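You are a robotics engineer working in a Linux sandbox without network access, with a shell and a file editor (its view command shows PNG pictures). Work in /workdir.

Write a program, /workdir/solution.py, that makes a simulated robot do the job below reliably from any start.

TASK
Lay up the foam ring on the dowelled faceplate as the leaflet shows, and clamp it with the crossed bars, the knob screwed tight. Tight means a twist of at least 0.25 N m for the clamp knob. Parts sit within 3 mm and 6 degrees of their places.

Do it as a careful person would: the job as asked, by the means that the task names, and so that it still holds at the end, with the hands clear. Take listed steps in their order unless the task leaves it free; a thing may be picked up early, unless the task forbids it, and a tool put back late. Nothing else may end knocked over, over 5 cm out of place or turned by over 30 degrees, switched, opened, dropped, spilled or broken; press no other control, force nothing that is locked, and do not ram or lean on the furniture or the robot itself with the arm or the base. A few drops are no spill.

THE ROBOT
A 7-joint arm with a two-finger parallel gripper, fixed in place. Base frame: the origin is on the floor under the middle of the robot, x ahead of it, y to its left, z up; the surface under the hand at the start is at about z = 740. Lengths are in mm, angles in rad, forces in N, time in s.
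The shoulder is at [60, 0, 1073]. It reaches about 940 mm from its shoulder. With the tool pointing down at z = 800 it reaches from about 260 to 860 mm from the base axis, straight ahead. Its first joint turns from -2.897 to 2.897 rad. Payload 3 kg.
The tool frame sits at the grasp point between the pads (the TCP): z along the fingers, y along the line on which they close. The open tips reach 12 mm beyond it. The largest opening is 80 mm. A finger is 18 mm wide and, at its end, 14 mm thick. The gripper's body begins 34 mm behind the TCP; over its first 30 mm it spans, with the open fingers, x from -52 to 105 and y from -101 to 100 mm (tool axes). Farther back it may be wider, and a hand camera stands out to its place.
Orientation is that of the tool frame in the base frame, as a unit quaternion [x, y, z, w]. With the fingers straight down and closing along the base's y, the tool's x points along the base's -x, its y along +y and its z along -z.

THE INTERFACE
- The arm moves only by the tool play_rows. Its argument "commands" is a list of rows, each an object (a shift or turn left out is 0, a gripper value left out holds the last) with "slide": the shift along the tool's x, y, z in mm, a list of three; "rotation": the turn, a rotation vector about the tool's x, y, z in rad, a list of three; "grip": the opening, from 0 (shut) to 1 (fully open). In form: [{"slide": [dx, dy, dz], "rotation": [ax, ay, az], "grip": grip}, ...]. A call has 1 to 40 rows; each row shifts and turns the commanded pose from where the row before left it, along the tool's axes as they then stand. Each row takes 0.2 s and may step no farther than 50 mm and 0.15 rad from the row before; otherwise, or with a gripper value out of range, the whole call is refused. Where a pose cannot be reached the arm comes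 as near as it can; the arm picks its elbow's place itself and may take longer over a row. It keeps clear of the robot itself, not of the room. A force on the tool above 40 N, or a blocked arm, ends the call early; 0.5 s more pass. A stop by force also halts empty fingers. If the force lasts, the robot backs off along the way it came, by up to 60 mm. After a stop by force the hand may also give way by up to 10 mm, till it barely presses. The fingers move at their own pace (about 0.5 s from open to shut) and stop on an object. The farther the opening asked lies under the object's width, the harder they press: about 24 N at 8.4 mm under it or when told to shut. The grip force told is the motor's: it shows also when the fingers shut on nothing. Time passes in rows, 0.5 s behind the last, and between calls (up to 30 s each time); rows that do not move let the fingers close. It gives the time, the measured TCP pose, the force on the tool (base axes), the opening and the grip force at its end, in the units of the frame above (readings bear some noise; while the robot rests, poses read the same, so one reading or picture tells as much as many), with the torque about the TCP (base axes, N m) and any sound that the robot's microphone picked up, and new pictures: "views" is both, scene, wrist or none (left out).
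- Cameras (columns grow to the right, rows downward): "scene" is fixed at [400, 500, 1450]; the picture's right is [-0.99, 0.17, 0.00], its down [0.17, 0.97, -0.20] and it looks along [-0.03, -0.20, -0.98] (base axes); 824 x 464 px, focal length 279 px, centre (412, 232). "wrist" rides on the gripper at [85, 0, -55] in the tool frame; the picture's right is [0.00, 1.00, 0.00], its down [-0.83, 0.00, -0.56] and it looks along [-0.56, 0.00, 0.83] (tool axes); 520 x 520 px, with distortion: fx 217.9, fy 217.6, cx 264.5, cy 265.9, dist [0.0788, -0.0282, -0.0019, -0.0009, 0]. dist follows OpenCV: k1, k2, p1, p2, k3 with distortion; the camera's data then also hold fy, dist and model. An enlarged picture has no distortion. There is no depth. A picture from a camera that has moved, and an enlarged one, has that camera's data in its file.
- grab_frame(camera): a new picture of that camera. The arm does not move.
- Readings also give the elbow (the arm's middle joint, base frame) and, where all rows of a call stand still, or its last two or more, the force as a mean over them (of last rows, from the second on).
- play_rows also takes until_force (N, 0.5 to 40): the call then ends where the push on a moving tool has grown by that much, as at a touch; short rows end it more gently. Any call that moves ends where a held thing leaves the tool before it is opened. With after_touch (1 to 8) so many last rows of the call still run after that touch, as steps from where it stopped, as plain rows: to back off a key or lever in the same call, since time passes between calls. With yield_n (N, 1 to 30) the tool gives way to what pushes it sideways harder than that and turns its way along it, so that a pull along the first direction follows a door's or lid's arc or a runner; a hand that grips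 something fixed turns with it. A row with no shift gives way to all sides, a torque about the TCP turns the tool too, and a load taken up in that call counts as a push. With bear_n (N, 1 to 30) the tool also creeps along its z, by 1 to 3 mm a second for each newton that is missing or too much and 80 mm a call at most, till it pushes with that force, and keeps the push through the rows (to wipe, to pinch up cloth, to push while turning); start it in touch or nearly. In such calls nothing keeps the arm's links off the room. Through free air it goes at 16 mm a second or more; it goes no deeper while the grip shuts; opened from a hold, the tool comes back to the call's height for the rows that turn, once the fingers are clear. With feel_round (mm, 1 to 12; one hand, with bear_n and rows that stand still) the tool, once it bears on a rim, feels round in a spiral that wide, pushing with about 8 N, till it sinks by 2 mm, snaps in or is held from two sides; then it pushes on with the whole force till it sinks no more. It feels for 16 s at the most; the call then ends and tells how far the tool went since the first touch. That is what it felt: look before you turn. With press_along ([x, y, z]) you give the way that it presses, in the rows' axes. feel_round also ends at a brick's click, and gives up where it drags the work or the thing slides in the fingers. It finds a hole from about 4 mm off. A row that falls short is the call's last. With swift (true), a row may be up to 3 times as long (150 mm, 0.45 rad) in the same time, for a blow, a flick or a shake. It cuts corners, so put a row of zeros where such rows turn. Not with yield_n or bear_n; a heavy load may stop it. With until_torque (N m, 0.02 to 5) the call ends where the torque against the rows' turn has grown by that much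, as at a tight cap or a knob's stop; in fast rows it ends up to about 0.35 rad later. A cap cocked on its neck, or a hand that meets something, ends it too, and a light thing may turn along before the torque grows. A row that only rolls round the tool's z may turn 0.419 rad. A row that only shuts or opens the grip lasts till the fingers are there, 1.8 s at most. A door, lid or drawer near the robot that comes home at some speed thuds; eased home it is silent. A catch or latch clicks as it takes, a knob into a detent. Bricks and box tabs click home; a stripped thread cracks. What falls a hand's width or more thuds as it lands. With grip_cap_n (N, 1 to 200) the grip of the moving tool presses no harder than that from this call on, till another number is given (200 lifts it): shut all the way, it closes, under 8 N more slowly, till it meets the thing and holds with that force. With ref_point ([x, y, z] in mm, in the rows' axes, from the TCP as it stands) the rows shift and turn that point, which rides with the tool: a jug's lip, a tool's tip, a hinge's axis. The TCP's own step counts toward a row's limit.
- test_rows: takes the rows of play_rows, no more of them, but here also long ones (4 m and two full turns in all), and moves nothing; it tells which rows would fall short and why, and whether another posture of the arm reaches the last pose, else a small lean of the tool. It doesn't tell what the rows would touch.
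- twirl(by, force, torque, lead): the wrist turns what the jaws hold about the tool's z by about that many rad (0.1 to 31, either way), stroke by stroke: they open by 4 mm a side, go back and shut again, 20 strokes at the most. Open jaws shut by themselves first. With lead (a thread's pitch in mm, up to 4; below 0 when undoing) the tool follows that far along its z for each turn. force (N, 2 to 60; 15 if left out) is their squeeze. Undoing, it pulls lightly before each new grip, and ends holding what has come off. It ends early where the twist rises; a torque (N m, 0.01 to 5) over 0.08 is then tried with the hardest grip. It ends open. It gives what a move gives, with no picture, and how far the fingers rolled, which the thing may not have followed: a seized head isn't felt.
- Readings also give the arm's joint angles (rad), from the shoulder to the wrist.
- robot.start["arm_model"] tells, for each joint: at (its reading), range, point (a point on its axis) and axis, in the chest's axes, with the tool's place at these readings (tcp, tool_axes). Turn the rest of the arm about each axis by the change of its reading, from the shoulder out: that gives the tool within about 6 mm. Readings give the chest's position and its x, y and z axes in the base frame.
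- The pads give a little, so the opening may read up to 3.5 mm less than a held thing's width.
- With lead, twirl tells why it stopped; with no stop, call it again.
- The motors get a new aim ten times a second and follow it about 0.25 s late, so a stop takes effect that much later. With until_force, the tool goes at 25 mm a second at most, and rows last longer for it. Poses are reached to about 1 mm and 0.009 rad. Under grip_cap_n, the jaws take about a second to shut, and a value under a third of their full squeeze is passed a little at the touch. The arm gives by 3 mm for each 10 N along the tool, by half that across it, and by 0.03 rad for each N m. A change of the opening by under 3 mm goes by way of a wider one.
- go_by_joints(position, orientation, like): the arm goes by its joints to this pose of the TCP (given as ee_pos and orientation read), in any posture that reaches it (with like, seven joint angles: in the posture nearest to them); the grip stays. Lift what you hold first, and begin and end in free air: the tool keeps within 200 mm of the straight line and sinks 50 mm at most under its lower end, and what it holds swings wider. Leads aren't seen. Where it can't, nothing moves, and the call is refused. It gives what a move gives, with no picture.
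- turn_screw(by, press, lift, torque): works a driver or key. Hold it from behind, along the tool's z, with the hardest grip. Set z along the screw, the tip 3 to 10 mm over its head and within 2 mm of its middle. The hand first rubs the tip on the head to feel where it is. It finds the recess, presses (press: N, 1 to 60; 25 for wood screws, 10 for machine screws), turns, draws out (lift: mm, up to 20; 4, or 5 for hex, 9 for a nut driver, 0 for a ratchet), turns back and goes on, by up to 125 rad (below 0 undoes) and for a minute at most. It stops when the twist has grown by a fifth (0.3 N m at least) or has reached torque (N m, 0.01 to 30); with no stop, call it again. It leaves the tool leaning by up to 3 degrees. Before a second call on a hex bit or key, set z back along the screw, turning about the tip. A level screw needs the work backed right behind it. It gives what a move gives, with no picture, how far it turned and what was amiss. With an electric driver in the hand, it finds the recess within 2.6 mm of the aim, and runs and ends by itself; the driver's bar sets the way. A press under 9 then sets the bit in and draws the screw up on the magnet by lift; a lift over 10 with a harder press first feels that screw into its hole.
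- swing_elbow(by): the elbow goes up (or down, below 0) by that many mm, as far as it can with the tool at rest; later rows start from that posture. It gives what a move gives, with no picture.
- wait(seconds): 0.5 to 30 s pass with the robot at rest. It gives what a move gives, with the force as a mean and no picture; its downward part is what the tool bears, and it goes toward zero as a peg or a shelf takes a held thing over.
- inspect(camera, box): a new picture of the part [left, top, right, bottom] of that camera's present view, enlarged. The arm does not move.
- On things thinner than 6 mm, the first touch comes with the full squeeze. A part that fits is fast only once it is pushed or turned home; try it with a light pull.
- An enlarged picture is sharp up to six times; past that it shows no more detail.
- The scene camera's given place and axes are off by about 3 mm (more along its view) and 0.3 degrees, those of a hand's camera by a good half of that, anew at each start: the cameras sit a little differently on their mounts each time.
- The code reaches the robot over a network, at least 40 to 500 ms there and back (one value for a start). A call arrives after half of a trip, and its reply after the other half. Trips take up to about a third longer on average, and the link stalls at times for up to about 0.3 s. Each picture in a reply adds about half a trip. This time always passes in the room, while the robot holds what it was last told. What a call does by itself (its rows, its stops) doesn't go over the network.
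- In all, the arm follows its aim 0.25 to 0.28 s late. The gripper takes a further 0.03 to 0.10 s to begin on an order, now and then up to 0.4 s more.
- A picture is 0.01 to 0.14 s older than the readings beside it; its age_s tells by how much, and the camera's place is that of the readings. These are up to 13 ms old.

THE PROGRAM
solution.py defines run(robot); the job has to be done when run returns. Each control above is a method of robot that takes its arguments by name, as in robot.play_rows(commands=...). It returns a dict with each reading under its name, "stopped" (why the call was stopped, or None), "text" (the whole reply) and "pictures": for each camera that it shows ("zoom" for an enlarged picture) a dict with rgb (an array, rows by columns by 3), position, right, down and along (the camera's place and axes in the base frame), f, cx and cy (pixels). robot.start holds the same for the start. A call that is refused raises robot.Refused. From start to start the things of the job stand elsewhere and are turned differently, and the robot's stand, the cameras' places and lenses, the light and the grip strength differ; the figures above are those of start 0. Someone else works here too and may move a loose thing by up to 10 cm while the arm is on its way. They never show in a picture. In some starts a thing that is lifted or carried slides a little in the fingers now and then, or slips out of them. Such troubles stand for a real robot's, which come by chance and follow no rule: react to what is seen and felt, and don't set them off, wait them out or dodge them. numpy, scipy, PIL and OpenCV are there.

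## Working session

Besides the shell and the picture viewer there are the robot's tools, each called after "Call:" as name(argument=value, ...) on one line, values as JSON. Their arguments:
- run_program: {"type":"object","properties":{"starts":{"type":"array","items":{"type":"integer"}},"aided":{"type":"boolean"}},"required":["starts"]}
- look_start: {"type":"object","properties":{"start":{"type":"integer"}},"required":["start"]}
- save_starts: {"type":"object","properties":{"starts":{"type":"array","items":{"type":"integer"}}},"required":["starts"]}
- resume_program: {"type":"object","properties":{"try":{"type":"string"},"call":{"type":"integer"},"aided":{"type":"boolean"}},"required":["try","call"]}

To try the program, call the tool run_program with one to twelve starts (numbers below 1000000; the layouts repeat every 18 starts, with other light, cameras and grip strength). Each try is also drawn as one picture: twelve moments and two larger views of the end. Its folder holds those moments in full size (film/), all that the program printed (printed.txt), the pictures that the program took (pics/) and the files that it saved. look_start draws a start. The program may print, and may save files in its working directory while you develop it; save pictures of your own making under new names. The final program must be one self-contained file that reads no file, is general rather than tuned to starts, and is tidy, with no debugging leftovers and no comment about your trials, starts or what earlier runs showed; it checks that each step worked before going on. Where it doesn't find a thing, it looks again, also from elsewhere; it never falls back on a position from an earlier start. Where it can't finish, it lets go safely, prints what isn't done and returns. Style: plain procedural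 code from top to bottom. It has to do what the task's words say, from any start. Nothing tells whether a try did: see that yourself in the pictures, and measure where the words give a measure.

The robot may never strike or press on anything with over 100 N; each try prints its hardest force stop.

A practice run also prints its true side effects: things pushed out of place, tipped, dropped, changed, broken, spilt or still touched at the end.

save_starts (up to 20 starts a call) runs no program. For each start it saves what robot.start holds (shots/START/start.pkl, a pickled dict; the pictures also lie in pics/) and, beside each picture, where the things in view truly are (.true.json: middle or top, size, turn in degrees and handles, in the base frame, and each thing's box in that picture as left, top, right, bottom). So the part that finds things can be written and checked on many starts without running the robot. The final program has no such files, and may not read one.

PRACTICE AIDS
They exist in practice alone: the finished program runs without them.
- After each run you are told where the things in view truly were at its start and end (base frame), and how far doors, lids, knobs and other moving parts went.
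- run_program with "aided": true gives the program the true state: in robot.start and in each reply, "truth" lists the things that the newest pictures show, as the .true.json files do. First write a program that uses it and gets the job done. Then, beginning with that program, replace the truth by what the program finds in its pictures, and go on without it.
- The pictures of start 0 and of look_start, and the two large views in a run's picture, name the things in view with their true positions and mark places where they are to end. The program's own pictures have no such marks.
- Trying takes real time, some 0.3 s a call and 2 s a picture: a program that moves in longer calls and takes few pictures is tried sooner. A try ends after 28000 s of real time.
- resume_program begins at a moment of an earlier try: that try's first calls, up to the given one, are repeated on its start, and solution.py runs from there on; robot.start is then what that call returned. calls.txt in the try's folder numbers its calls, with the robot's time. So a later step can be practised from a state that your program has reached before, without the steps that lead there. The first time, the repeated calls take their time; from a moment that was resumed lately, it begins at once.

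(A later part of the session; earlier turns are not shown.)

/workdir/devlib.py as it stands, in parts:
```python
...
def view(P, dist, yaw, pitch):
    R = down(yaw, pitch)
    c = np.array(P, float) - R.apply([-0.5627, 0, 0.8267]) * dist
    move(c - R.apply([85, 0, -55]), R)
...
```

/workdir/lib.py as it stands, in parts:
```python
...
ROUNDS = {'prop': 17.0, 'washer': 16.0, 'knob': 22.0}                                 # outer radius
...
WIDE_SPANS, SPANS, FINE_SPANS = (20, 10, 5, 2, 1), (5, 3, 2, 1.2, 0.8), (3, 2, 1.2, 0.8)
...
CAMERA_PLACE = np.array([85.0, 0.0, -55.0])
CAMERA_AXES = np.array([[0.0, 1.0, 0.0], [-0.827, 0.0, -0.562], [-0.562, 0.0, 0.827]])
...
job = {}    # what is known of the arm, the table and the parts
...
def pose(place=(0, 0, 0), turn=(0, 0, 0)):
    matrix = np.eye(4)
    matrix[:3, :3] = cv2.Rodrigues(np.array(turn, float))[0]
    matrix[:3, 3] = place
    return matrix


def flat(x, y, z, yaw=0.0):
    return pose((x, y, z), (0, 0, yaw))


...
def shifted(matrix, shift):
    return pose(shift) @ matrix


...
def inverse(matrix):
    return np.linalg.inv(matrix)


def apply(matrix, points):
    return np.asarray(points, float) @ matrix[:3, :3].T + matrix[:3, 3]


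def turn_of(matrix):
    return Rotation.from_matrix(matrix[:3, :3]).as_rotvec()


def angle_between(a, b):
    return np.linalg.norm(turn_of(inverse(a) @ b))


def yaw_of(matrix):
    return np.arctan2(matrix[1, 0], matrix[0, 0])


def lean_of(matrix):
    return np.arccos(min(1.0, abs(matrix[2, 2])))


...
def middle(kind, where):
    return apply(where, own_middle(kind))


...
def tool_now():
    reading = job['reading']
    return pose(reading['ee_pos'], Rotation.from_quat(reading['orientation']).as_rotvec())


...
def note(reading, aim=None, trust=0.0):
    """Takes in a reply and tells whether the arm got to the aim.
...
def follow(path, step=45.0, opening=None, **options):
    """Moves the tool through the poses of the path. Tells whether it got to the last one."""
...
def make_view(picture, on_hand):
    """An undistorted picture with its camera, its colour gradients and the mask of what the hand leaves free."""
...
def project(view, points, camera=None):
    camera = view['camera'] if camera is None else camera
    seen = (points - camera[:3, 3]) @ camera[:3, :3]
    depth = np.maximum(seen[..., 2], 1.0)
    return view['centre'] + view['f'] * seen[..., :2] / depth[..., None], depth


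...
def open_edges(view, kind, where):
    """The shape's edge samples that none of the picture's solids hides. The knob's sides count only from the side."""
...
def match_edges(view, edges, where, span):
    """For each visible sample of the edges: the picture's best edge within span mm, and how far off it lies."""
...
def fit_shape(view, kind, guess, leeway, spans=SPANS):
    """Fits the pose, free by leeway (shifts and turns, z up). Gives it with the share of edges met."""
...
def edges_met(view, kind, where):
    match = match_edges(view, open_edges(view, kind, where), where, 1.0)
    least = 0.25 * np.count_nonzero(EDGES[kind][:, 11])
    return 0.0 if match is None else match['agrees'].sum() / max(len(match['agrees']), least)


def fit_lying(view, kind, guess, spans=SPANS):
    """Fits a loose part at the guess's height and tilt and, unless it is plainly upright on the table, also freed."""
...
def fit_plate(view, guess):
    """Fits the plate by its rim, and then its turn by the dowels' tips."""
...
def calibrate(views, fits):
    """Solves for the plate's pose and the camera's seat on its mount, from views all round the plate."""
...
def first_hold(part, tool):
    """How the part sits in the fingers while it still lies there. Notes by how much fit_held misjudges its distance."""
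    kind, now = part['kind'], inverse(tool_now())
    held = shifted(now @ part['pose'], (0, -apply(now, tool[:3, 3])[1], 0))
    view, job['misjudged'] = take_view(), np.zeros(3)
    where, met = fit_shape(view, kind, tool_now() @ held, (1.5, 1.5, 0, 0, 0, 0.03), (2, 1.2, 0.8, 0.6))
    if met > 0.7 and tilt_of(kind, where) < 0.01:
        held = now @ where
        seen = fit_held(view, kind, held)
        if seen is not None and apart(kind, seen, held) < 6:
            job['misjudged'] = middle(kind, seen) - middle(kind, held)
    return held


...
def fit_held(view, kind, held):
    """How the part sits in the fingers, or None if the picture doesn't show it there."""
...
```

View /workdir/pics/v.png

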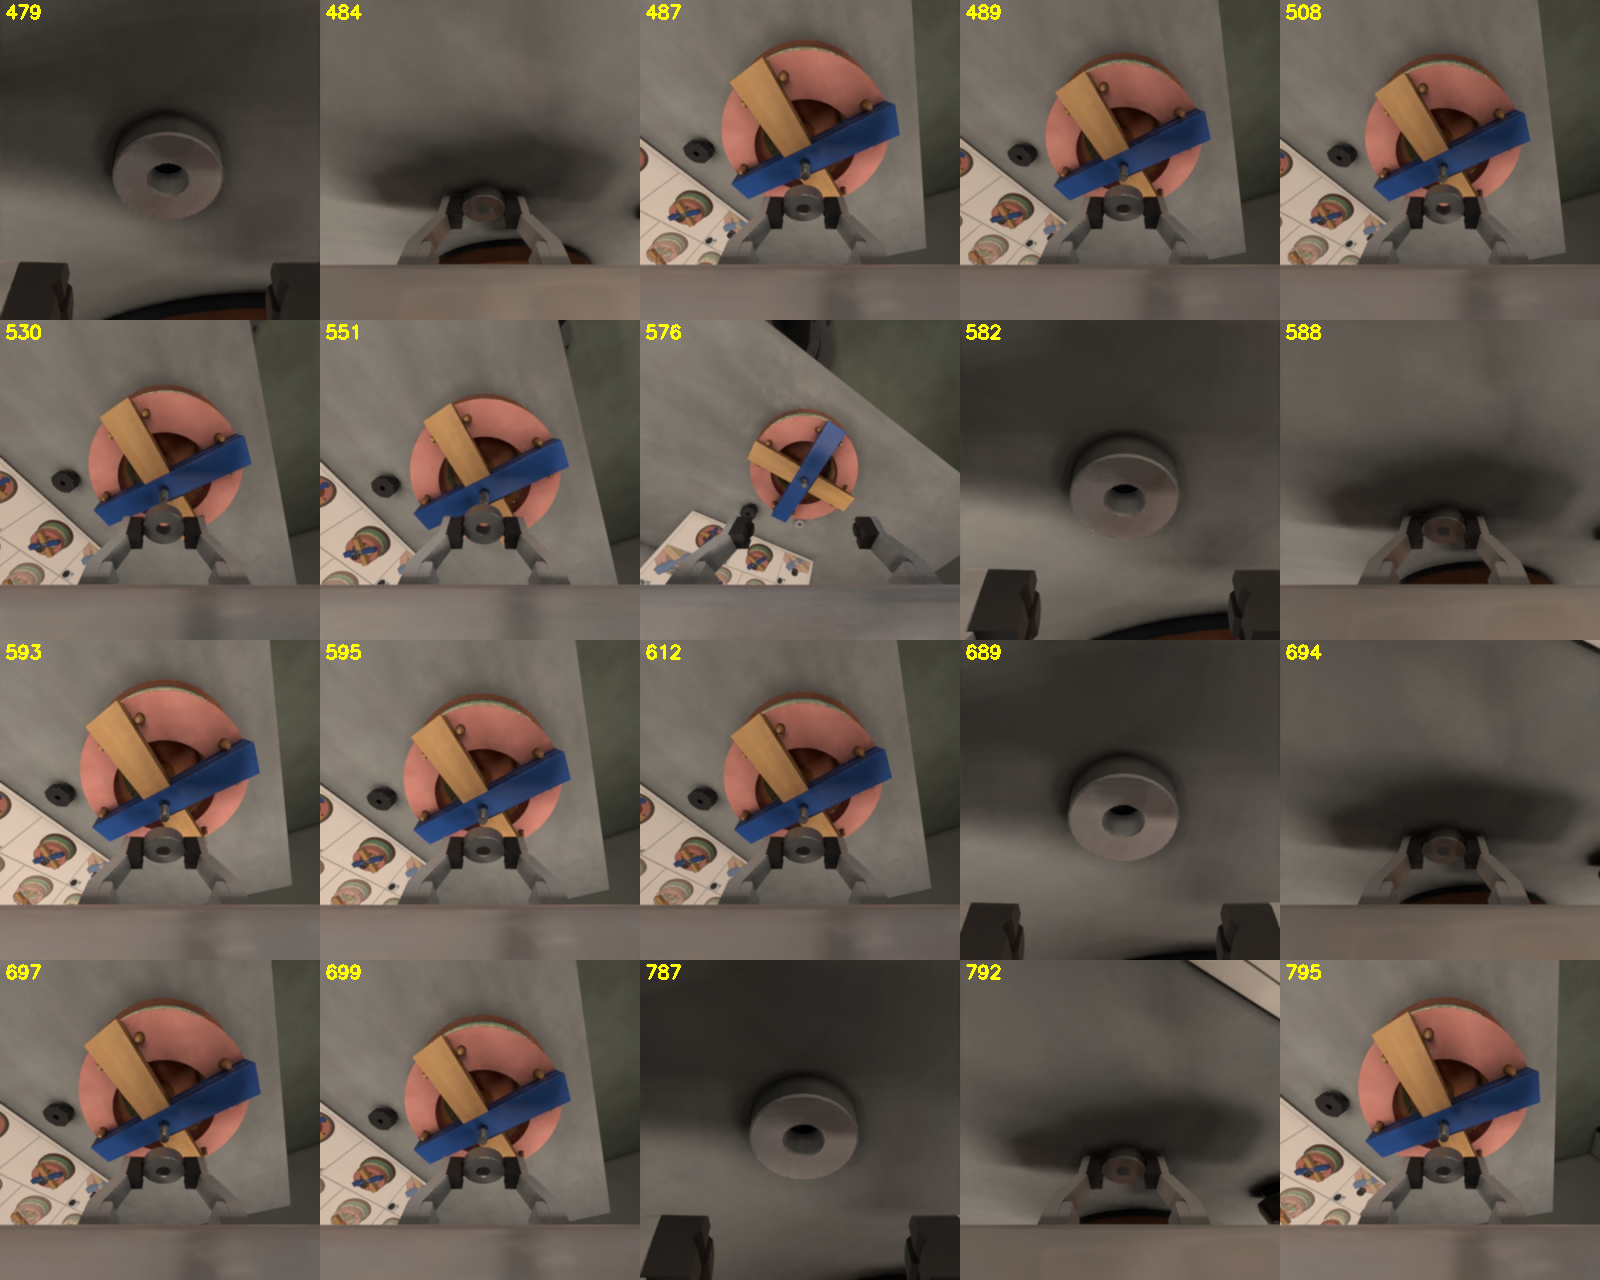

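```bash
cd /workdir; cat runs/055_start156/pics/487_zoom.json; sed -n 1,215p src/c_vision.py
```

```text
{"position": [233.6, -380.2, 980.8], "right": [0.4808, 0.8768, -0.003], "down": [0.7277, -0.3972, 0.5592], "along": [0.4892, -0.271, -0.829], "f": 214.9, "cx": 264.6, "cy": 264.6, "age_s": 0.033}# ---------------------------------------------------------------- pictures

def make_view(picture, on_hand):
    """An undistorted picture with its camera, its colour gradients and the mask of what the hand leaves free."""
    placed = pose(picture['position'])
    placed[:3, :3] = Rotation.from_matrix(np.c_[picture['right'], picture['down'], picture['along']]).as_matrix()
    rgb = np.asarray(picture['rgb'], np.float32)
    smooth = cv2.GaussianBlur(rgb / np.median(rgb), (0, 0), 0.8)
    view = dict(given=placed, camera=placed @ job['mount'] if on_hand else placed, f=picture['f'],
                centre=np.array([picture['cx'], picture['cy']]) - 0.5,
                log=np.log(cv2.GaussianBlur(rgb, (0, 0), 0.7) + 3),
                dx=cv2.Sobel(smooth, cv2.CV_32F, 1, 0) / 8, dy=cv2.Sobel(smooth, cv2.CV_32F, 0, 1) / 8,
                free=np.zeros(rgb.shape[:2], np.float32), solids=placed_parts())
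    view['noise'] = max(0.003, float(np.median(np.linalg.norm(view['dx'], axis=2))))
    view['free'][2:-2, 2:-2] = 1
    if on_hand:
        view['free'][max(0, int(picture['cy'] + 0.78 * picture['f'])):] = 0
        for low, high in finger_boxes(job['reading']['opening']):
            pixels = project(view, apply(tool_now(), corners(np.subtract(low, 1), np.add(high, 1))))[0]
            cv2.fillConvexPoly(view['free'], cv2.convexHull(np.round(pixels).astype(np.int32)), 0)
    return view


def take_view(points=None):
    """A picture from the hand's camera, enlarged to these points."""
    box = [0, 0, 520, 520]
    if points is not None:
        seen = (apply(inverse(tool_now()), points) - CAMERA_PLACE) @ CAMERA_AXES.T
        pixels = np.clip(265 + 222 * seen[:, :2] / np.maximum(seen[:, 2:], 10), 0, (520, 455))
        half = np.clip(np.ptp(pixels, axis=0).max() / 2 + 8, 45, 260)
        centre = np.clip((pixels.min(0) + pixels.max(0)) / 2, half, 520 - half)
        box = [int(v) for v in (*(centre - half), *(centre + half))]
    return make_view(job['robot'].inspect(camera='wrist', box=box)['pictures']['zoom'], True)


def surroundings(kind, where, margin):
    points = apply(where, EDGES[kind][::5, :3])
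    return np.vstack([points + shift for shift in margin * np.vstack([np.eye(3)[:2], -np.eye(3)[:2]])])


def project(view, points, camera=None):
    camera = view['camera'] if camera is None else camera
    seen = (points - camera[:3, 3]) @ camera[:3, :3]
    depth = np.maximum(seen[..., 2], 1.0)
    return view['centre'] + view['f'] * seen[..., :2] / depth[..., None], depth


def eye_of(view):
    return view['camera'][:3, 3]


def along_ray(eye, points, z):
    """Where the lines of sight through these points meet the level plane at z."""
    return eye + (points - eye) * (z - eye[2]) / (points[..., 2:] - eye[2])


def sample(image, pixels):
    pixels = np.clip(pixels, -9, 9999).astype(np.float32)
    return cv2.remap(image, pixels[..., 0], pixels[..., 1], cv2.INTER_LINEAR)


def on_plane(view, image, grid, z):
    """The image as it lies on the level plane at z, at the grid's points."""
    return sample(image, project(view, np.dstack([grid, np.full(grid.shape[:2], z)]))[0])


def make_grid(centre, half, cell):
    steps = np.arange(-np.ceil(half / cell), np.ceil(half / cell) + 1) * cell
    return np.stack(np.meshgrid(centre[0] + steps, centre[1] + steps), -1)


# ---------------------------------------------------------------- fitting a shape to the edges in a picture

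def open_edges(view, kind, where):
    """The shape's edge samples that none of the picture's solids hides. The knob's sides count only from the side."""
    edges, eye = EDGES[kind], apply(inverse(where), eye_of(view))
    if kind == 'knob' and abs(eye[2]) > 0.45 * np.linalg.norm(eye):
        edges = edges[edges[:, 11] != 0]
    points = apply(where, edges[:, :3])
    sight = eye_of(view) - points
    rays = points + sight / np.linalg.norm(sight, axis=1)[:, None] * np.arange(3.0, 130, 4)[:, None, None]
    hidden = np.zeros(len(points), bool)
    for other, place in view['solids']:
        hidden |= (solid_distance(other, place, rays) < 0.5).any(1)
    return edges[~hidden]


def match_edges(view, edges, where, span):
    """For each visible sample of the edges: the picture's best edge within span mm, and how far off it lies."""
    if len(edges) < 8:
        return None
    axes = where[:3, :3].T
    points = apply(where, edges[:, :3])
    sight = eye_of(view) - points
    sight /= np.linalg.norm(sight, axis=1)[:, None]
    side, cap = (edges[:, 6:9] @ axes * sight).sum(1), (edges[:, 9:12] @ axes * sight).sum(1)
    facing = np.where(edges[:, 11] == 0, np.abs(side) < 0.066, np.maximum(side, cap) > 0.1)
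    pixels, depth = project(view, points)
    seen = facing & (depth > 15) & (sample(view['free'], pixels[None])[0] > 0.9)
    if seen.sum() < 8:
        return None
    pixels, scale = pixels[seen], view['f'] / depth[seen]
    along = project(view, points[seen] + 0.2 * edges[seen, 3:6] @ axes)[0] - pixels
    along /= np.linalg.norm(along, axis=1)[:, None] + 1e-9
    across = np.c_[-along[:, 1], along[:, 0]]
    reach = np.maximum(span * scale, 1.5)
    steps = np.linspace(-1, 1, 2 * int(np.clip(reach.max(), 8, 40)) + 1)
    probes = pixels[:, None] + across[:, None] * (reach[:, None] * steps)[..., None]
    dx, dy = sample(view['dx'], probes), sample(view['dy'], probes)
    slope = [np.linalg.norm(dx * d[:, :1, None] + dy * d[:, 1:, None], axis=2) for d in (across, along)]
    strength = (slope[0] - 0.7 * slope[1]) * sample(view['free'], probes)
    peaks = (strength[:, 1:-1] >= strength[:, :-2]) & (strength[:, 1:-1] >= strength[:, 2:])
    best = 1 + np.argmax(peaks * np.sqrt(np.maximum(strength[:, 1:-1], 0)) * np.exp(-steps[1:-1] ** 2), axis=1)
    row = np.arange(len(best))
    before, peak, after = (strength[row, best + i] for i in (-1, 0, 1))
    between = np.clip((after - before) / (2 * (2 * peak - before - after) + 1e-9), -0.5, 0.5)
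    off = (steps[best] + between * (steps[1] - steps[0])) * reach
    found = peaks[row, best - 1] & (peak > 2.5 * view['noise'])
    return dict(seen=seen, points=edges[seen, :3][found], pixels=(pixels + across * off[:, None])[found],
                across=across[found], spread=np.maximum(0.35 * span * scale, 0.5)[found],
                agrees=found & (np.abs(off) < np.maximum(0.6 * scale, 0.9)))


def edge_misfit(view, match, where, camera=None):
    pixels = project(view, apply(where, match['points']), camera)[0]
    return ((pixels - match['pixels']) * match['across']).sum(1) / match['spread']


def robust_solve(misfit, values, leeway):
    """A few steps of least squares that ignore outliers; each value is held to zero within its leeway."""
    free = np.flatnonzero(leeway)
    nudges = np.eye(len(values))[free] * leeway * 1e-3
    values = values.copy()
    for _ in range(3):
        errors = misfit(values)
        slopes = np.array([(misfit(values + nudge) - errors) / 1e-3 for nudge in nudges])
        weighted = slopes / (1 + errors ** 2)
        step = np.linalg.solve(weighted @ slopes.T + np.eye(len(free)), weighted @ errors + values[free] / leeway[free])
        values[free] -= step * leeway[free]
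    return values


def fit_shape(view, kind, guess, leeway, spans=SPANS):
    """Fits the pose, free by leeway (shifts and turns, z up). Gives it with the share of edges met."""
    before, values, where = flat(*middle(kind, guess), yaw_of(guess)), np.zeros(6), guess
    after, edges = inverse(before) @ guess, open_edges(view, kind, guess)
    for span in spans:
        match = match_edges(view, edges, where, span)
        if match is None or len(match['points']) < 8:
            return where, 0.0
        values = robust_solve(lambda v: edge_misfit(view, match, before @ pose(v[:3], v[3:]) @ after),
                              values, np.array(leeway, float))
        where = before @ pose(values[:3], values[3:]) @ after
    return where, edges_met(view, kind, where)


def edges_met(view, kind, where):
    match = match_edges(view, open_edges(view, kind, where), where, 1.0)
    least = 0.25 * np.count_nonzero(EDGES[kind][:, 11])
    return 0.0 if match is None else match['agrees'].sum() / max(len(match['agrees']), least)


def fit_lying(view, kind, guess, spans=SPANS):
    """Fits a loose part at the guess's height and tilt and, unless it is plainly upright on the table, also freed."""
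    where, met = fit_shape(view, kind, guess, (10, 10, 0, 0, 0, 0.2), spans)
    if kind == 'knob' and met < 0.85:
        other, other_met = fit_shape(view, kind, turned_over(eye_of(view), where), (10, 10, 0, 0, 0, 0.2), spans)
        if other_met > met + 0.08:
            where, met = other, other_met
    if not is_plain_upright(kind, where) or kind not in ROUNDS and 0.3 < met < 0.85:
        other, other_met = fit_shape(view, kind, where, (8, 8, 4, 0.15, 0.15, 0.15), spans)
        if other_met > met + 0.08 and above_table(kind, other) > -5:
            where, met = other, other_met
    return where, met


def turned_over(eye, knob):
    """The knob's pose the other way up, with its star on the same line of sight."""
    other = knob @ pose((0, 0, -HEIGHT['knob']), (np.pi, 0, 0))
    stars = [apply(where, (0, 0, -KNOB_STAR / 2)) for where in (knob, other)]
    return shifted(other, along_ray(eye, stars[0], stars[1][2]) - stars[1])


def rolled_over(kind, where):
    """For a bar, its poses on each of its other three long faces, at rest on the same level."""
    axis = pose((0, 0, -HEIGHT[kind] / 2))
    poses = [where @ axis @ pose(turn=(quarter * np.pi / 2, 0, 0)) @ inverse(axis) for quarter in (1, 2, 3)]
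    return [raised(other, above_table(kind, where) - above_table(kind, other)) for other in poses if kind in BARS]


# ---------------------------------------------------------------- finding things

def grey_of(view, grid):
    """The table's colour: the median of the duller half of what lies at the grid's points."""
    colours = on_plane(view, view['log'], grid, job['table'])[on_plane(view, view['free'], grid, job['table']) > 0.9]
    tint = np.linalg.norm(colours - colours.mean(1, keepdims=True), axis=1)
    return np.median(colours[tint <= np.median(tint)], axis=0)


def colour_map(view, kind, grey):
    """For each pixel, from 0 to 1: how much it looks like this kind of part."""
    colours = view['log'] - grey
    red, blue = colours[..., 0] - colours[..., 1], colours[..., 2] - colours[..., 1]
    saturation = np.hypot(red, blue)
    if kind == 'knob':
        return np.clip((-0.4 - colours.mean(2)) / 0.25, 0, 1) * np.clip((0.35 - saturation) / 0.1, 0, 1)
    if kind == 'washer':
        return np.clip((0.2 - saturation) / 0.05, 0, 1) * np.clip((colours.mean(2) + 0.7) / 0.2, 0, 1)
    hue, least, most = COLOURS[kind]
    off_hue = np.abs((np.degrees(np.arctan2(blue, red)) - hue + 180) % 360 - 180)
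    width = 20 if kind in ('plain', 'prop', 'plate') else 30
    in_range = np.minimum(saturation / least - 0.8, 1.2 - saturation / most) / 0.25
    return np.clip(np.minimum((width - off_hue) / 8, in_range), 0, 1)
```

```bash
cd /workdir; sed -n 200,320p src/a_kit.py
```

```text
def arc_edge(centre, radius, count, span=np.pi, outward=1, cap=1):
    """Edge samples, one to a row: point, tangent, normal of the side face, normal of the top or bottom face.

    A sample without the last lies on a round side and shows only in outline."""
    angles = np.linspace(-span, span, count, endpoint=span < np.pi)
    radial = np.c_[np.cos(angles), np.sin(angles), np.zeros(count)]
    return np.c_[centre + radius * radial, np.cross(UP, radial), outward * radial, np.tile(cap * UP, (count, 1))]


def line_edge(start, end, count, side, cap=1):
    tangent = np.subtract(end, start) / np.linalg.norm(np.subtract(end, start))
    return np.c_[np.linspace(start, end, count), np.tile(np.r_[tangent, side, cap * UP], (count, 1))]


def hole_edge(centre, radius, cap=1):
    return arc_edge(centre, radius, 20, outward=0, cap=cap)


def side_edges(radius, top, bottom, count):
    sides = [direction(angle) for angle in np.arange(48) * np.pi / 24]
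    return [line_edge(radius * side - top * UP, radius * side - bottom * UP, count, side, 0) for side in sides]


def segment_edges(kind):
    outer, holes = SEGMENTS[kind]
    edges = []
    for z, cap in ((0.0, 1), (-HEIGHT[kind], -1)):
        edges += [arc_edge((0, 0, z), outer, 36, 0.74, 1, cap), arc_edge((0, 0, z), RING_INNER, 24, 0.72, -1, cap)]
        for side in (-1, 1):
            along, out = direction(side * np.pi / 4), direction(side * 3 * np.pi / 4)
            origin = z * UP - 0.5 * out
            edges.append(line_edge(origin + (RING_INNER + 3) * along, origin + (outer - 3) * along, 14, out, cap))
            edges.append(hole_edge(z * UP + np.hypot(*DOWELS[0]) * direction(side * np.radians(holes)),
                                   SEGMENT_HOLE, cap))
    return edges


def bar_edges(kind):
    length, width, notched = BAR_HALF_LENGTH, BAR_HALF_WIDTH, 1 if kind == 'plain' else -1
    edges = []
    for z, cap in ((0.0, 1), (-HEIGHT[kind], -1)):
        floor = -HEIGHT[kind] / 2 if cap == notched else z
        edges.append(hole_edge((0, 0, floor), STUD_HOLE, cap))
        for s in (-1, 1):
            edges += [line_edge((e * 21, s * width, z), (e * 97, s * width, z), 16, (0, s, 0), cap) for e in (-1, 1)]
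            edges.append(line_edge((-14, s * width, floor), (14, s * width, floor), 6, (0, s, 0), cap))
            edges.append(line_edge((s * length, -14, z), (s * length, 14, z), 14, (s, 0, 0), cap))
            if cap == notched:
                edges.append(line_edge((s * NOTCH_HALF, -14, z), (s * NOTCH_HALF, 14, z), 10, (-s, 0, 0), cap))
    return edges


def round_edges(kind):
    radius, depth = ROUNDS[kind], KNOB_STAR if kind == 'knob' else HEIGHT[kind]
    hole = 5.3 if kind == 'knob' else STUD_HOLE
    edges = [arc_edge((0, 0, 0), radius, 48), hole_edge((0, 0, 0), hole),
             arc_edge((0, 0, -depth), radius, 48, cap=-1), hole_edge((0, 0, -HEIGHT[kind]), hole, -1)]
    if kind == 'knob':
        edges.append(arc_edge((0, 0, -HEIGHT[kind]), KNOB_HUB, 32, outward=0, cap=-1))
        edges += side_edges(radius - 0.5, 3, depth - 3, 6) + side_edges(KNOB_HUB, depth + 3, HEIGHT[kind] - 2, 5)
    if kind == 'prop':
        edges += side_edges(radius, 4, depth - 4, 14)
    return edges


EDGES = {kind: np.vstack(segment_edges(kind)) for kind in SEGMENTS}
EDGES.update({kind: np.vstack(bar_edges(kind)) for kind in BARS})
EDGES.update({kind: np.vstack(round_edges(kind)) for kind in ROUNDS})
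EDGES['rim'] = arc_edge((0, 0, 0), PLATE_RADIUS, 90)
EDGES['tips'] = np.vstack([arc_edge((x, y, DOWEL_HEIGHT), 2.1, 12) for x, y in DOWELS])
EDGES['plate'] = np.vstack([EDGES['rim'], EDGES['tips'], arc_edge((0, 0, STUD_HEIGHT), 4.0, 16)])


def face_points(kind):
    """Points all over the part's top face and along its edges."""
    x, y = np.mgrid[-120:121:8, -120:121:8].reshape(2, -1)
    inside = outline_distance(kind, x, y) < 0
    return np.vstack([np.c_[x, y, 0 * x][inside], EDGES[kind][:, :3]])


POINTS = {kind: face_points(kind) for kind in EDGES if kind in HEIGHT}
PINS = [(x, y, 4.0, DOWEL_HEIGHT) for x, y in DOWELS] + [(0.0, 0.0, 5.0, STUD_HEIGHT)]
POINTS['plate'] = np.vstack([face_points('rim')] + [arc_edge((x, y, z), radius, 8)[:, :3] for x, y, radius, top in PINS
                                                     for z in np.linspace(10, top, 12)])
POINTS['leaflet'] = np.array([(LEAFLET_SLOPE * up, side, up) for up in range(0, 290, 10)
                              for side in np.linspace(-LEAFLET_HALF - 10, LEAFLET_HALF + 10, 45)])

# Boxes round the hand, in the tool's frame: body, its swell, the box at its back, camera, bracket, wrist.
HAND_BOXES = [((-22, -103, -100), (22, 103, -34)), ((-32, -70, -100), (32, 70, -50)), ((-53, -35, -100), (0, 35, -55)),
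              ((72, -16, -80), (108, 16, -40)), ((0, -8, -100), (85, 8, -66)), ((-65, -90, -190), (65, 90, -105))]


def finger_boxes(opening):
    boxes = []
    for inner, outer, near, far in ((0, 14, -8, 12), (4, 21, -21, -8), (4, 27, -34, -21)):
        inner, outer = inner + opening / 2, outer + opening / 2
        boxes += [((-9, inner, near), (9, outer, far)), ((-9, -outer, near), (9, -inner, far))]
    return boxes


def corners(low, high):
    return np.array(list(itertools.product(*zip(low, high))), float)


HAND_CORNERS = np.vstack([corners(*box) for box in HAND_BOXES])


# ---------------------------------------------------------------- what lies where

def apart(kind, a, b):
    """The farthest that a point of the part lies apart in these two poses."""
    points = np.array([(0, 0, 0), (0, 0, -HEIGHT[kind])]) if kind in ROUNDS else EDGES[kind][::7, :3]
    return np.linalg.norm(apply(a, points) - apply(b, points), axis=1).max()


def tilt_of(kind, where):
    """How far the part is from upright; all but the knob and the bars are alike both ways up."""
    return np.arccos(np.clip(where[2, 2], -1, 1)) if kind in BARS + ('knob',) else lean_of(where)


def is_toppled(kind, where):
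```

```bash
cd /workdir; cat > rep.py <<'E'
import json, numpy as np, lib, cv2
from lib import *
np.set_printoptions(precision=2, suppress=True, linewidth=200)
CAM=pose(CAMERA_PLACE); CAM[:3,:3]=Rotation.from_matrix(CAMERA_AXES.T).as_matrix()
def load(run,k,opening=80):
    p=json.load(open(f'runs/{run}/pics/{k:03d}_zoom.json')); p['rgb']=cv2.imread(f'runs/{run}/pics/{k:03d}_zoom.png')[...,::-1].copy()
    c=pose(p['position']); c[:3,:3]=Rotation.from_matrix(np.c_[p['right'],p['down'],p['along']]).as_matrix()
    t=c@inverse(CAM)
    job['reading']=dict(ee_pos=t[:3,3],orientation=Rotation.from_matrix(t[:3,:3]).as_quat(),opening=opening)
    v=make_view(p,True); v['rgb']=p['rgb']; return v
def init(run,ks,xy):
    job.update(table=740.,mount=np.eye(4),placed=[],parts=[],mirages=[],blocked=[],stretch=None)
    g=flat(*xy,761); vs=[];fs=[]
    for k in ks:
        v=load(run,k); w,m=fit_plate(v,g)
        if m>0.5: vs.append(v); fs.append(w); g=flat(*w[:3,3],yaw_of(w))
    print(len(vs),calibrate(vs,fs),job['plate'][:3,3],job['mount'][:3,3])
def draw(view,fits,scale=2):
    im=cv2.resize(view['rgb'],None,fx=scale,fy=scale,interpolation=cv2.INTER_CUBIC)
    for kind,where in fits:
        e=open_edges(view,kind,where); m=match_edges(view,e,where,1.0)
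        if m is None: continue
        p=project(view,apply(where,e[m['seen'],:3]))[0]
        for q,a in zip(p,m['agrees']): cv2.circle(im,tuple(np.round(((q+0.5)*scale-0.5)*16).astype(int)),24,(0,255,0) if a else (255,0,0),-1,cv2.LINE_AA,4)
    return im
E
cat > r156.py <<'E'
from rep import *
R='055_start156'
init(R,(3,9,11,14,16,19,21),(310,-420))
ims=[]
for a,b,cs in ((479,484,(487,489,508,530)),(582,588,(593,595,612,632)),(787,792,(795,))):
    v=load(R,a,45); t=tool_now(); g=flat(*t[:2,3],job['table']+10)
    w,m=fit_lying(v,'washer',g); print('lying',w[:3,3],m)
    part=dict(kind='washer',pose=w)
    v=load(R,b,30.5); lib.take_view=lambda *a:v
    held=first_hold(part,shifted(tool_now(),(w[:3,3]-tool_now()[:3,3])*(1,1,0))); print('held',held[:3,3],'misj',job['misjudged'])
    def crop(v,f): return draw(dict(v,solids=[]),f,4)[1150:1550,850:1250]
    ims.append(crop(v,[('washer',tool_now()@held)]))
    for c in cs:
        v=load(R,c,30.5); h=fit_held(v,'washer',held)
        T=shifted(tool_now(), tool_now()[:3, :3] @ job['misjudged'])
        w0,m0=fit_shape(dict(v,solids=[]),'washer',T@held,(2, 2, 1, 0.02, 0.02, 0.03), FINE_SPANS + (0.6,))
        print(c,h[:3,3],np.degrees(lean_of(h)),edges_met(dict(v,solids=[]),'washer',T@h),'| plain',(inverse(T)@w0)[:3,3],m0); held=h
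        ims.append(crop(v,[('washer',T@h)]))
cv2.imwrite('pics/v.png',np.vstack([np.hstack(ims[i:i+4]) for i in (0,4,8)])[...,::-1])
E
python3 r156.py
```

```text
7 0.8958333333333334 [ 309.27 -420.13  761.49] [-0.66  2.58 -1.76]
lying [ 396.62 -583.57  750.49] 0.8953488372093024
held [-0.33 -0.13  4.29] misj [ 4.24  0.37 -3.3 ]
487 [-7.99 -0.39 10.87] 2.0154008676935833 0.9705882352941176 | plain [-6.07 -0.71  9.04] 0.8484848484848485
489 [-8.17 -0.34 11.06] 2.2973029260886126 0.8970588235294118 | plain [-8.17 -0.34 11.06] 0.8970588235294118
508 [-5.89 -0.51  8.62] 7.132154547693183 0.8970588235294118 | plain [-5.89 -0.51  8.62] 0.8970588235294118
530 [-6.12 -0.41  9.37] 10.53554076185559 0.9117647058823529 | plain [-6.12 -0.41  9.37] 0.9117647058823529
lying [ 396.92 -589.21  750.49] 0.9069767441860465
held [-0.44  0.17  3.  ] misj [ 3.7   0.38 -2.75]
593 [-7.62 -0.39  8.4 ] 1.356184656146748 0.9552238805970149 | plain [-5.76 -0.42  6.65] 0.7619047619047619
595 [-7.79 -0.4   8.56] 1.6431742391298398 0.9402985074626866 | plain [-7.79 -0.4   8.56] 0.9402985074626866
612 [-7.79 -0.49  8.57] 2.2780442299590704 0.9402985074626866 | plain [-7.79 -0.49  8.57] 0.9402985074626866
632 [-7.81 -0.41  8.58] 2.5093030551963746 0.9701492537313433 | plain [-7.81 -0.41  8.58] 0.9701492537313433
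lying [ 397.1  -604.05  750.49] 0.9069767441860465
held [-0.03  0.01  2.96] misj [0. 0. 0.]
795 [-2.87 -0.09  4.66] 1.066016419769757 0.9104477611940298 | plain [-2.87 -0.09  4.66] 0.9104477611940298
```

View /workdir/pics/v.png

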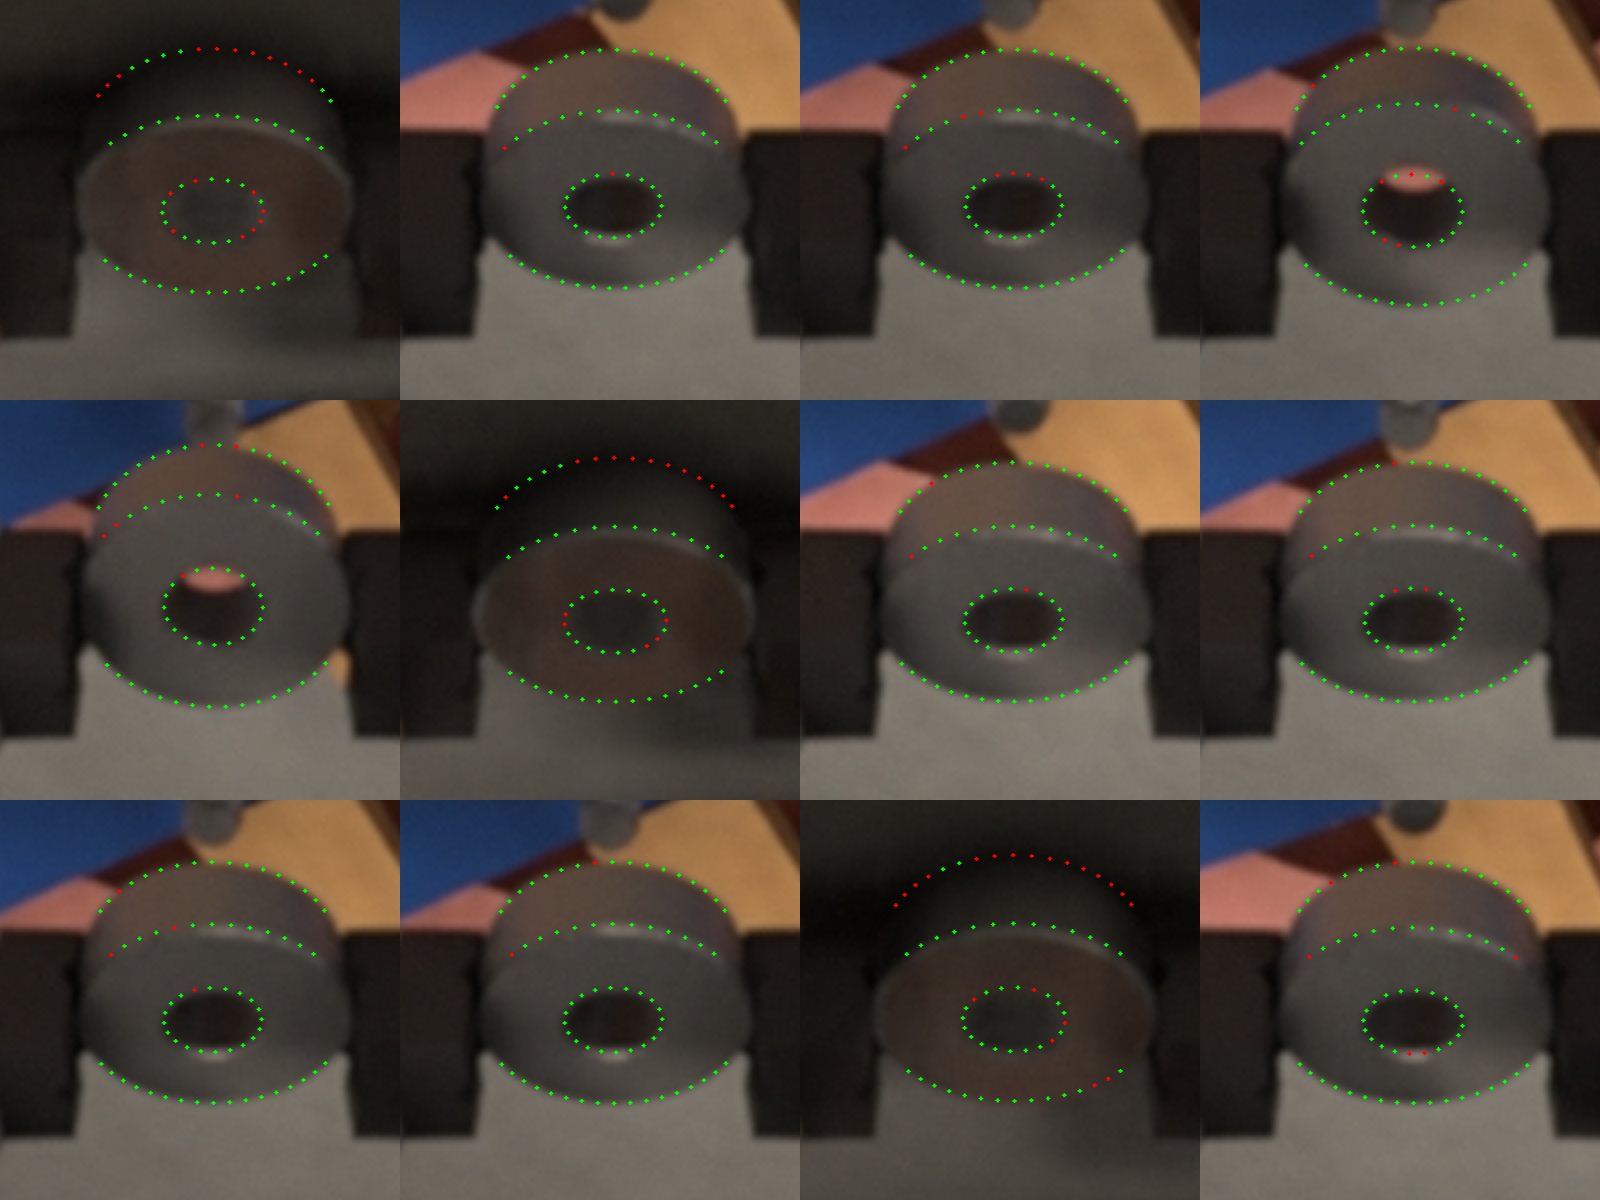

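```bash
cd /workdir; ls runs/*/views.pkl | wc -l; df -h . | tail -1; cat > hs.py <<'E'
import pickle,glob,numpy as np
from lib import *
np.set_printoptions(precision=1, suppress=True, linewidth=200)
rows=[]
for f in sorted(glob.glob('runs/*/views.pkl')):
    try: V=pickle.load(open(f,'rb'))
    except Exception as e: continue
    for i,x in enumerate(V):
        if 'held' in x and x['by']=='bring_onto_pins' and V[i-1]['by']=='first_hold':
            k,h,r=x['held']; a=middle(k,h); d=middle(k,r)-a; ray=(a-CAMERA_PLACE)/np.linalg.norm(a-CAMERA_PLACE)
            n=1
            while i+n<len(V) and V[i+n]['by']=='bring_onto_pins': n+=1
            rows.append((f.split('/')[1],i,k,d@ray,d@np.cross(ray,(0,1,0)),d[1],np.degrees(angle_between(h,r)) if k not in ROUNDS else np.degrees(np.arccos(min(1,h[:3,2]@r[:3,2]))),x['job'].get('misjudged',np.zeros(3))@ray,n,d))
pickle.dump(rows,open('hs.pkl','wb'))
for k in ('prop','washer','knob','green','cream','pink','plain','blue'):
    R=[r for r in rows if r[2]==k]; A=np.array([r[3:9] for r in R])
    print(k,len(R),'along',np.percentile(A[:,0],(5,25,50,75,95)),'across',np.percentile(A[:,1],(5,25,50,75,95)),'misj',np.percentile(A[:,4],(5,25,50,75,95)),'retries',(A[:,5]>1).sum())
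for r in rows:
    if r[2] in ROUNDS and (abs(r[3])>1.5 or abs(r[4])>0.6 or r[8]>1): print(r[:3],np.array(r[3:9]),r[9])
E
time python3 hs.py
```

```text
100
/dev/vda        252G  3.8G   78G   5% /
prop 56 along [-1.1 -0.2  0.6  1.3  1.9] across [-0.7 -0.3 -0.   0.3  0.6] misj [-0.3  0.2  0.5  0.8  1.8] retries 2
washer 27 along [-0.9  0.4  1.   1.5  3.1] across [-0.9 -0.3  0.1  0.4  0.7] misj [-0.2  0.7  1.3  1.8  2.4] retries 2
knob 37 along [-0.2  0.2  0.6  0.9  1.5] across [-0.8 -0.3  0.1  0.4  0.8] misj [-0.3  0.2  0.6  1.3  1.8] retries 11
green 185 along [-1.1 -0.6  0.1  0.6  1.4] across [-3.  -0.5 -0.1  0.3  0.8] misj [-0.2  0.   0.2  0.3  0.5] retries 10
cream 176 along [-1.2 -0.5  0.   0.3  2. ] across [-2.2 -0.4 -0.   0.4  0.8] misj [-0.3  0.   0.2  0.3  0.7] retries 10
pink 136 along [-0.9 -0.5 -0.1  0.5  2.8] across [-2.9 -0.4 -0.1  0.2  0.6] misj [-0.1  0.1  0.3  0.4  0.7] retries 11
plain 28 along [-0.6 -0.3 -0.1  0.2  0.8] across [-0.8 -0.5 -0.2  0.3  0.5] misj [0.7 0.9 1.  1.1 1.2] retries 1
blue 27 along [-0.9  0.1  0.3  0.6  3.4] across [-2.3 -0.3 -0.   0.4  1. ] misj [0.  1.  1.3 1.5 1.7] retries 4
('027_start13', 12, 'prop') [ 1.3  0.1 -0.5  0.2 -0.2  2. ] [-1.3 -0.5  0.4]
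('033_start108', 13, 'prop') [ 2.1  0.4 -0.5  1.2  0.4  1. ] [-2.  -0.5  0.7]
('033_start109', 12, 'prop') [-1.1 -0.8 -0.7  0.5  0.7  1. ] [ 1.3 -0.7  0.2]
('033_start109', 83, 'knob') [ 0.2 -1.  -0.9  0.8 -0.5  1. ] [ 0.4 -0.9  1. ]
('033_start110', 79, 'knob') [ 0.6 -0.8  0.2  0.6 -0.1  1. ] [-0.1  0.2  1. ]
('033_start111', 90, 'washer') [ 1.5  0.5 -0.2  1.1  1.   1. ] [-1.5 -0.2  0.5]
('033_start111', 94, 'knob') [ 0.4  0.6 -0.2  0.8  0.9  2. ] [-0.7 -0.2 -0.3]
('033_start113', 13, 'prop') [ 2.3  0.2 -0.3  0.9  0.5  1. ] [-2.1 -0.3  0.9]
('033_start113', 78, 'knob') [0.9 0.  0.2 0.4 1.5 2. ] [-0.8  0.2  0.5]
('033_start114', 13, 'prop') [-0.1 -0.4 -0.1  0.4  0.1  2. ] [ 0.3 -0.1  0.3]
('033_start114', 88, 'washer') [1.5 0.1 0.1 1.3 1.8 1. ] [-1.3  0.1  0.8]
('033_start114', 92, 'knob') [0.6 1.1 0.4 1.  1.6 5. ] [-1.1  0.4 -0.7]
('033_start114', 102, 'knob') [ 1.5  0.3 -0.1  1.2  0.1  2. ] [-1.4 -0.1  0.5]
('033_start115', 13, 'prop') [1.5 0.4 0.5 1.2 0.8 1. ] [-1.5  0.5  0.4]
('036_start13', 119, 'washer') [ 2.6  0.6 -0.5  1.6  1.6  1. ] [-2.5 -0.5  1. ]
('036_start6', 117, 'knob') [ 0.7  0.8 -0.5  1.1  1.5  1. ] [-1.  -0.5 -0.4]
('038_start117', 90, 'washer') [-1.1 -0.9  0.4  1.7  2.3  1. ] [1.4 0.4 0.1]
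('038_start118', 13, 'prop') [ 1.6  0.2 -0.1  1.1 -0.1  1. ] [-1.4 -0.1  0.6]
('038_start119', 13, 'prop') [-1.6 -0.4  0.3  0.5  1.7  1. ] [ 1.6  0.3 -0.4]
('038_start120', 13, 'prop') [ 0.6  0.7 -0.2  0.3  0.9  1. ] [-0.9 -0.2 -0.3]
('038_start121', 85, 'knob') [ 1.5 -0.3 -1.   0.5 -0.2  5. ] [-1.2 -1.   1. ]
('038_start122', 13, 'prop') [ 0.6 -1.  -0.6  0.7  0.1  1. ] [-0.1 -0.6  1.1]
('038_start122', 76, 'washer') [ 3.2  0.8 -0.3  0.6  0.   1. ] [-3.1 -0.3  1.2]
('038_start122', 80, 'knob') [ 0.7  0.7 -0.7  0.8  1.   4. ] [-0.9 -0.7 -0.3]
('038_start123', 103, 'washer') [2.9 0.5 0.2 1.4 0.  3. ] [-2.7  0.2  1.3]
('038_start123', 109, 'knob') [ 1.8  0.7 -0.4  1.   0.2  1. ] [-1.9 -0.4  0.3]
('038_start124', 100, 'washer') [ 3.7 -4.3 -0.7  1.9 -0.5  2. ] [-0.6 -0.7  5.6]
('038_start125', 74, 'washer') [ 0.7 -0.8 -0.7  1.1  0.8  1. ] [-0.1 -0.7  1.1]
('038_start125', 78, 'knob') [ 0.4 -0.5 -1.4  0.4  0.4  2. ] [-0.1 -1.4  0.6]
('042_start126', 13, 'prop') [ 3.1  1.5 -0.6  0.8  0.3  1. ] [-3.4 -0.6  0.2]
('043_start126', 13, 'prop') [1.  1.  0.4 0.8 0.7 1. ] [-1.4  0.4 -0.3]
('043_start128', 13, 'prop') [-0.3 -0.6 -0.1  0.6  0.3  1. ] [ 0.6 -0.1  0.4]
('044_start128', 13, 'prop') [ 1.9  0.6 -0.6  1.2 -0.3  1. ] [-1.9 -0.6  0.4]
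('044_start129', 13, 'prop') [-1.  -0.8  0.7  0.9  0.2  1. ] [1.2 0.7 0.2]
('046_start120', 2, 'knob') [-0.2  0.1  0.7  0.9 -0.1  5. ] [ 0.1  0.7 -0.2]
('046_start120', 12, 'knob') [1.  0.3 0.9 0.2 1.  5. ] [-1.1  0.9  0.3]
('046_start120', 22, 'knob') [ 0.4  0.2  0.6  0.6 -0.6  5. ] [-0.4  0.6  0. ]
('046_start120', 37, 'knob') [ 0.2 -0.   0.8  1.1  0.9  4. ] [-0.2  0.8  0.1]
('047_start133', 13, 'prop') [ 1.9 -0.  -0.4  1.3  1.2  1. ] [-1.6 -0.4  0.9]
('048_start109', 12, 'prop') [-1.1 -0.7 -0.5  0.5  0.2  1. ] [ 1.3 -0.5  0.1]
('048_start109', 25, 'washer') [ 1.5 -0.3 -1.5  1.4  1.6  1. ] [-1.1 -1.5  1.1]
('048_start109', 39, 'knob') [-0.1 -0.9 -0.2  0.9 -0.3  1. ] [ 0.5 -0.2  0.7]
('048_start114', 29, 'knob') [1.5 0.2 0.  1.  0.6 1. ] [-1.5  0.   0.6]
('048_start121', 26, 'washer') [ 2.   0.8 -0.6  1.5  1.4  1. ] [-2.1 -0.6  0.5]
('050_start13', 12, 'prop') [ 1.9  0.6 -0.4  1.   0.3  1. ] [-1.9 -0.4  0.4]
('054_start12', 13, 'prop') [ 0.  -0.6  1.   0.7  0.3  1. ] [0.3 1.  0.5]
('054_start148', 100, 'knob') [0.5 0.9 0.2 1.  2.6 1. ] [-0.8  0.2 -0.5]
('054_start6', 73, 'washer') [ 1.8 -0.2  0.3  1.2  0.7  1. ] [-1.4  0.3  1.2]
real	0m6.329s
user	0m1.129s
sys	0m0.997s
```

```bash
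cd /workdir; cat > hs2.py <<'E'
import pickle,glob,numpy as np
from lib import *
np.set_printoptions(precision=2, suppress=True, linewidth=200)
for f in ['runs/054_start6/views.pkl','runs/054_start12/views.pkl','runs/056_start158/views.pkl']:
    V=pickle.load(open(f,'rb')); by={}
    for x in V:
        if not x['on_hand']: continue
        p=x['picture']; c=pose(p['position']); c[:3,:3]=Rotation.from_matrix(np.c_[p['right'],p['down'],p['along']]).as_matrix()
        job['reading']=x['reading']; m=inverse(tool_now())@c
        CAM=pose(CAMERA_PLACE); CAM[:3,:3]=Rotation.from_matrix(CAMERA_AXES.T).as_matrix()
        d=m@inverse(CAM)
        by.setdefault(x['by'],[]).append(np.r_[d[:3,3],1000*turn_of(d)])
    print(f, list(V[1]['picture']))
    for k,a in by.items(): print('  ',k,len(a),np.mean(a,0),np.std(a,0))
E
python3 hs2.py; grep -rn "inspect" --include=*.txt --include=*.md . -l 2>/dev/null | grep -v calls.txt | head
```

```text
runs/054_start6/views.pkl ['position', 'right', 'down', 'along', 'f', 'cx', 'cy', 'age_s', 'rgb']
   measure_plate 7 [ 0.03  0.03 -0.48  0.25 -0.16  1.19] [0.48 0.34 0.17 0.49 1.27 0.86]
   look_over 3 [ 0.26  0.41 -0.32  0.55  0.03  1.14] [0.33 0.24 0.24 0.7  0.65 0.53]
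   look_closely 17 [-0.07  0.06 -0.46  0.16 -0.21  0.71] [0.38 0.36 0.14 1.04 0.7  0.99]
   first_hold 17 [-0.04  0.13 -0.32  0.22  0.03  1.01] [0.35 0.38 0.15 0.91 0.88 0.66]
   bring_onto_pins 17 [-0.13  0.1  -0.39 -0.    0.16  1.11] [0.39 0.36 0.17 0.94 0.87 0.67]
   seen_on_seat 17 [-0.12  0.19 -0.42  0.4  -0.05  0.9 ] [0.34 0.4  0.17 0.78 1.   0.81]
   stands_on_stud 1 [-0.11  0.33 -0.43  0.52 -1.03  1.41] [0. 0. 0. 0. 0. 0.]
runs/054_start12/views.pkl ['position', 'right', 'down', 'along', 'f', 'cx', 'cy', 'age_s', 'rgb']
   measure_plate 7 [ 0.35  0.01 -0.34  0.16 -0.53  1.9 ] [0.57 0.53 0.22 0.84 0.59 0.99]
   look_over 3 [ 0.65 -0.41 -0.48 -0.37  0.53  2.13] [0.02 0.19 0.18 0.59 1.03 0.8 ]
   look_closely 17 [ 0.24 -0.33 -0.5   0.39 -0.56  1.59] [0.52 0.46 0.18 1.09 0.76 0.88]
   first_hold 17 [ 0.32 -0.31 -0.41  0.5  -0.24  1.5 ] [0.41 0.51 0.22 1.18 1.01 0.74]
   bring_onto_pins 17 [ 0.51  0.12 -0.37 -0.04  0.35  1.28] [0.32 0.46 0.17 0.73 0.97 0.56]
   seen_on_seat 17 [ 0.46  0.16 -0.35 -0.02  0.68  1.83] [0.3  0.42 0.17 1.13 0.67 0.67]
   stands_on_stud 1 [ 0.68  0.25 -0.41  1.17  1.5   3.06] [0. 0. 0. 0. 0. 0.]
runs/056_start158/views.pkl ['position', 'right', 'down', 'along', 'f', 'cx', 'cy', 'age_s', 'rgb']
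   measure_plate 7 [ 0.2  -0.29 -0.23 -0.24  0.23  0.58] [0.34 0.34 0.28 1.29 0.61 0.99]
   look_over 4 [-0.1  -0.35 -0.33  1.05  0.39  0.67] [0.24 0.11 0.2  0.77 0.59 0.52]
   look_closely 10 [-0.13 -0.16 -0.29  0.66  0.22  1.09] [0.45 0.31 0.16 1.58 0.92 0.58]
   first_hold 9 [ 0.09 -0.17 -0.18  0.42 -0.15  1.08] [0.4  0.4  0.13 1.17 1.55 1.1 ]
   bring_onto_pins 9 [ 0.31 -0.28 -0.25 -0.59  0.58  1.01] [0.4  0.37 0.1  0.9  1.07 0.91]
   seen_on_seat 9 [ 0.25 -0.39 -0.22 -0.47  0.48  0.77] [0.25 0.33 0.2  1.82 1.34 1.04]
```

```bash
cd /workdir; cat lib.py > solution.py; cat >> solution.py <<'E'


def run(robot):
    np.set_printoptions(precision=2, suppress=True, linewidth=200)
    job.update(robot=robot); note(robot.start)
    CAM=pose(CAMERA_PLACE); CAM[:3,:3]=Rotation.from_matrix(CAMERA_AXES.T).as_matrix()
    def off(p):
        c=pose(p['position']); c[:3,:3]=Rotation.from_matrix(np.c_[p['right'],p['down'],p['along']]).as_matrix()
        d=inverse(tool_now())@c@inverse(CAM); return np.r_[d[:3,3],1000*turn_of(d)]
    print('start',off(robot.start['pictures']['wrist']))
    for i in range(6):
        t=shifted(job['aim'],(30,-20,-10)); follow([t]*4)
        for j in range(2):
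            r=robot.inspect(camera='wrist',box=[0,0,520,520])
            if i==0 and j==0: print(list(r), r['text'])
            a=off(r['pictures']['zoom'])
            if 'ee_pos' in r:
                job['reading']=dict(job['reading'],**r)
            print(i,a,off(r['pictures']['zoom']),r['pictures']['zoom']['position'],r['pictures']['zoom']['age_s'])
        r=robot.play_rows(commands=[{}],views='wrist'); job['reading']=r
        print('   rows',off(r['pictures']['wrist']),r['pictures']['wrist']['position'])
E
```

```text
(no output)
```

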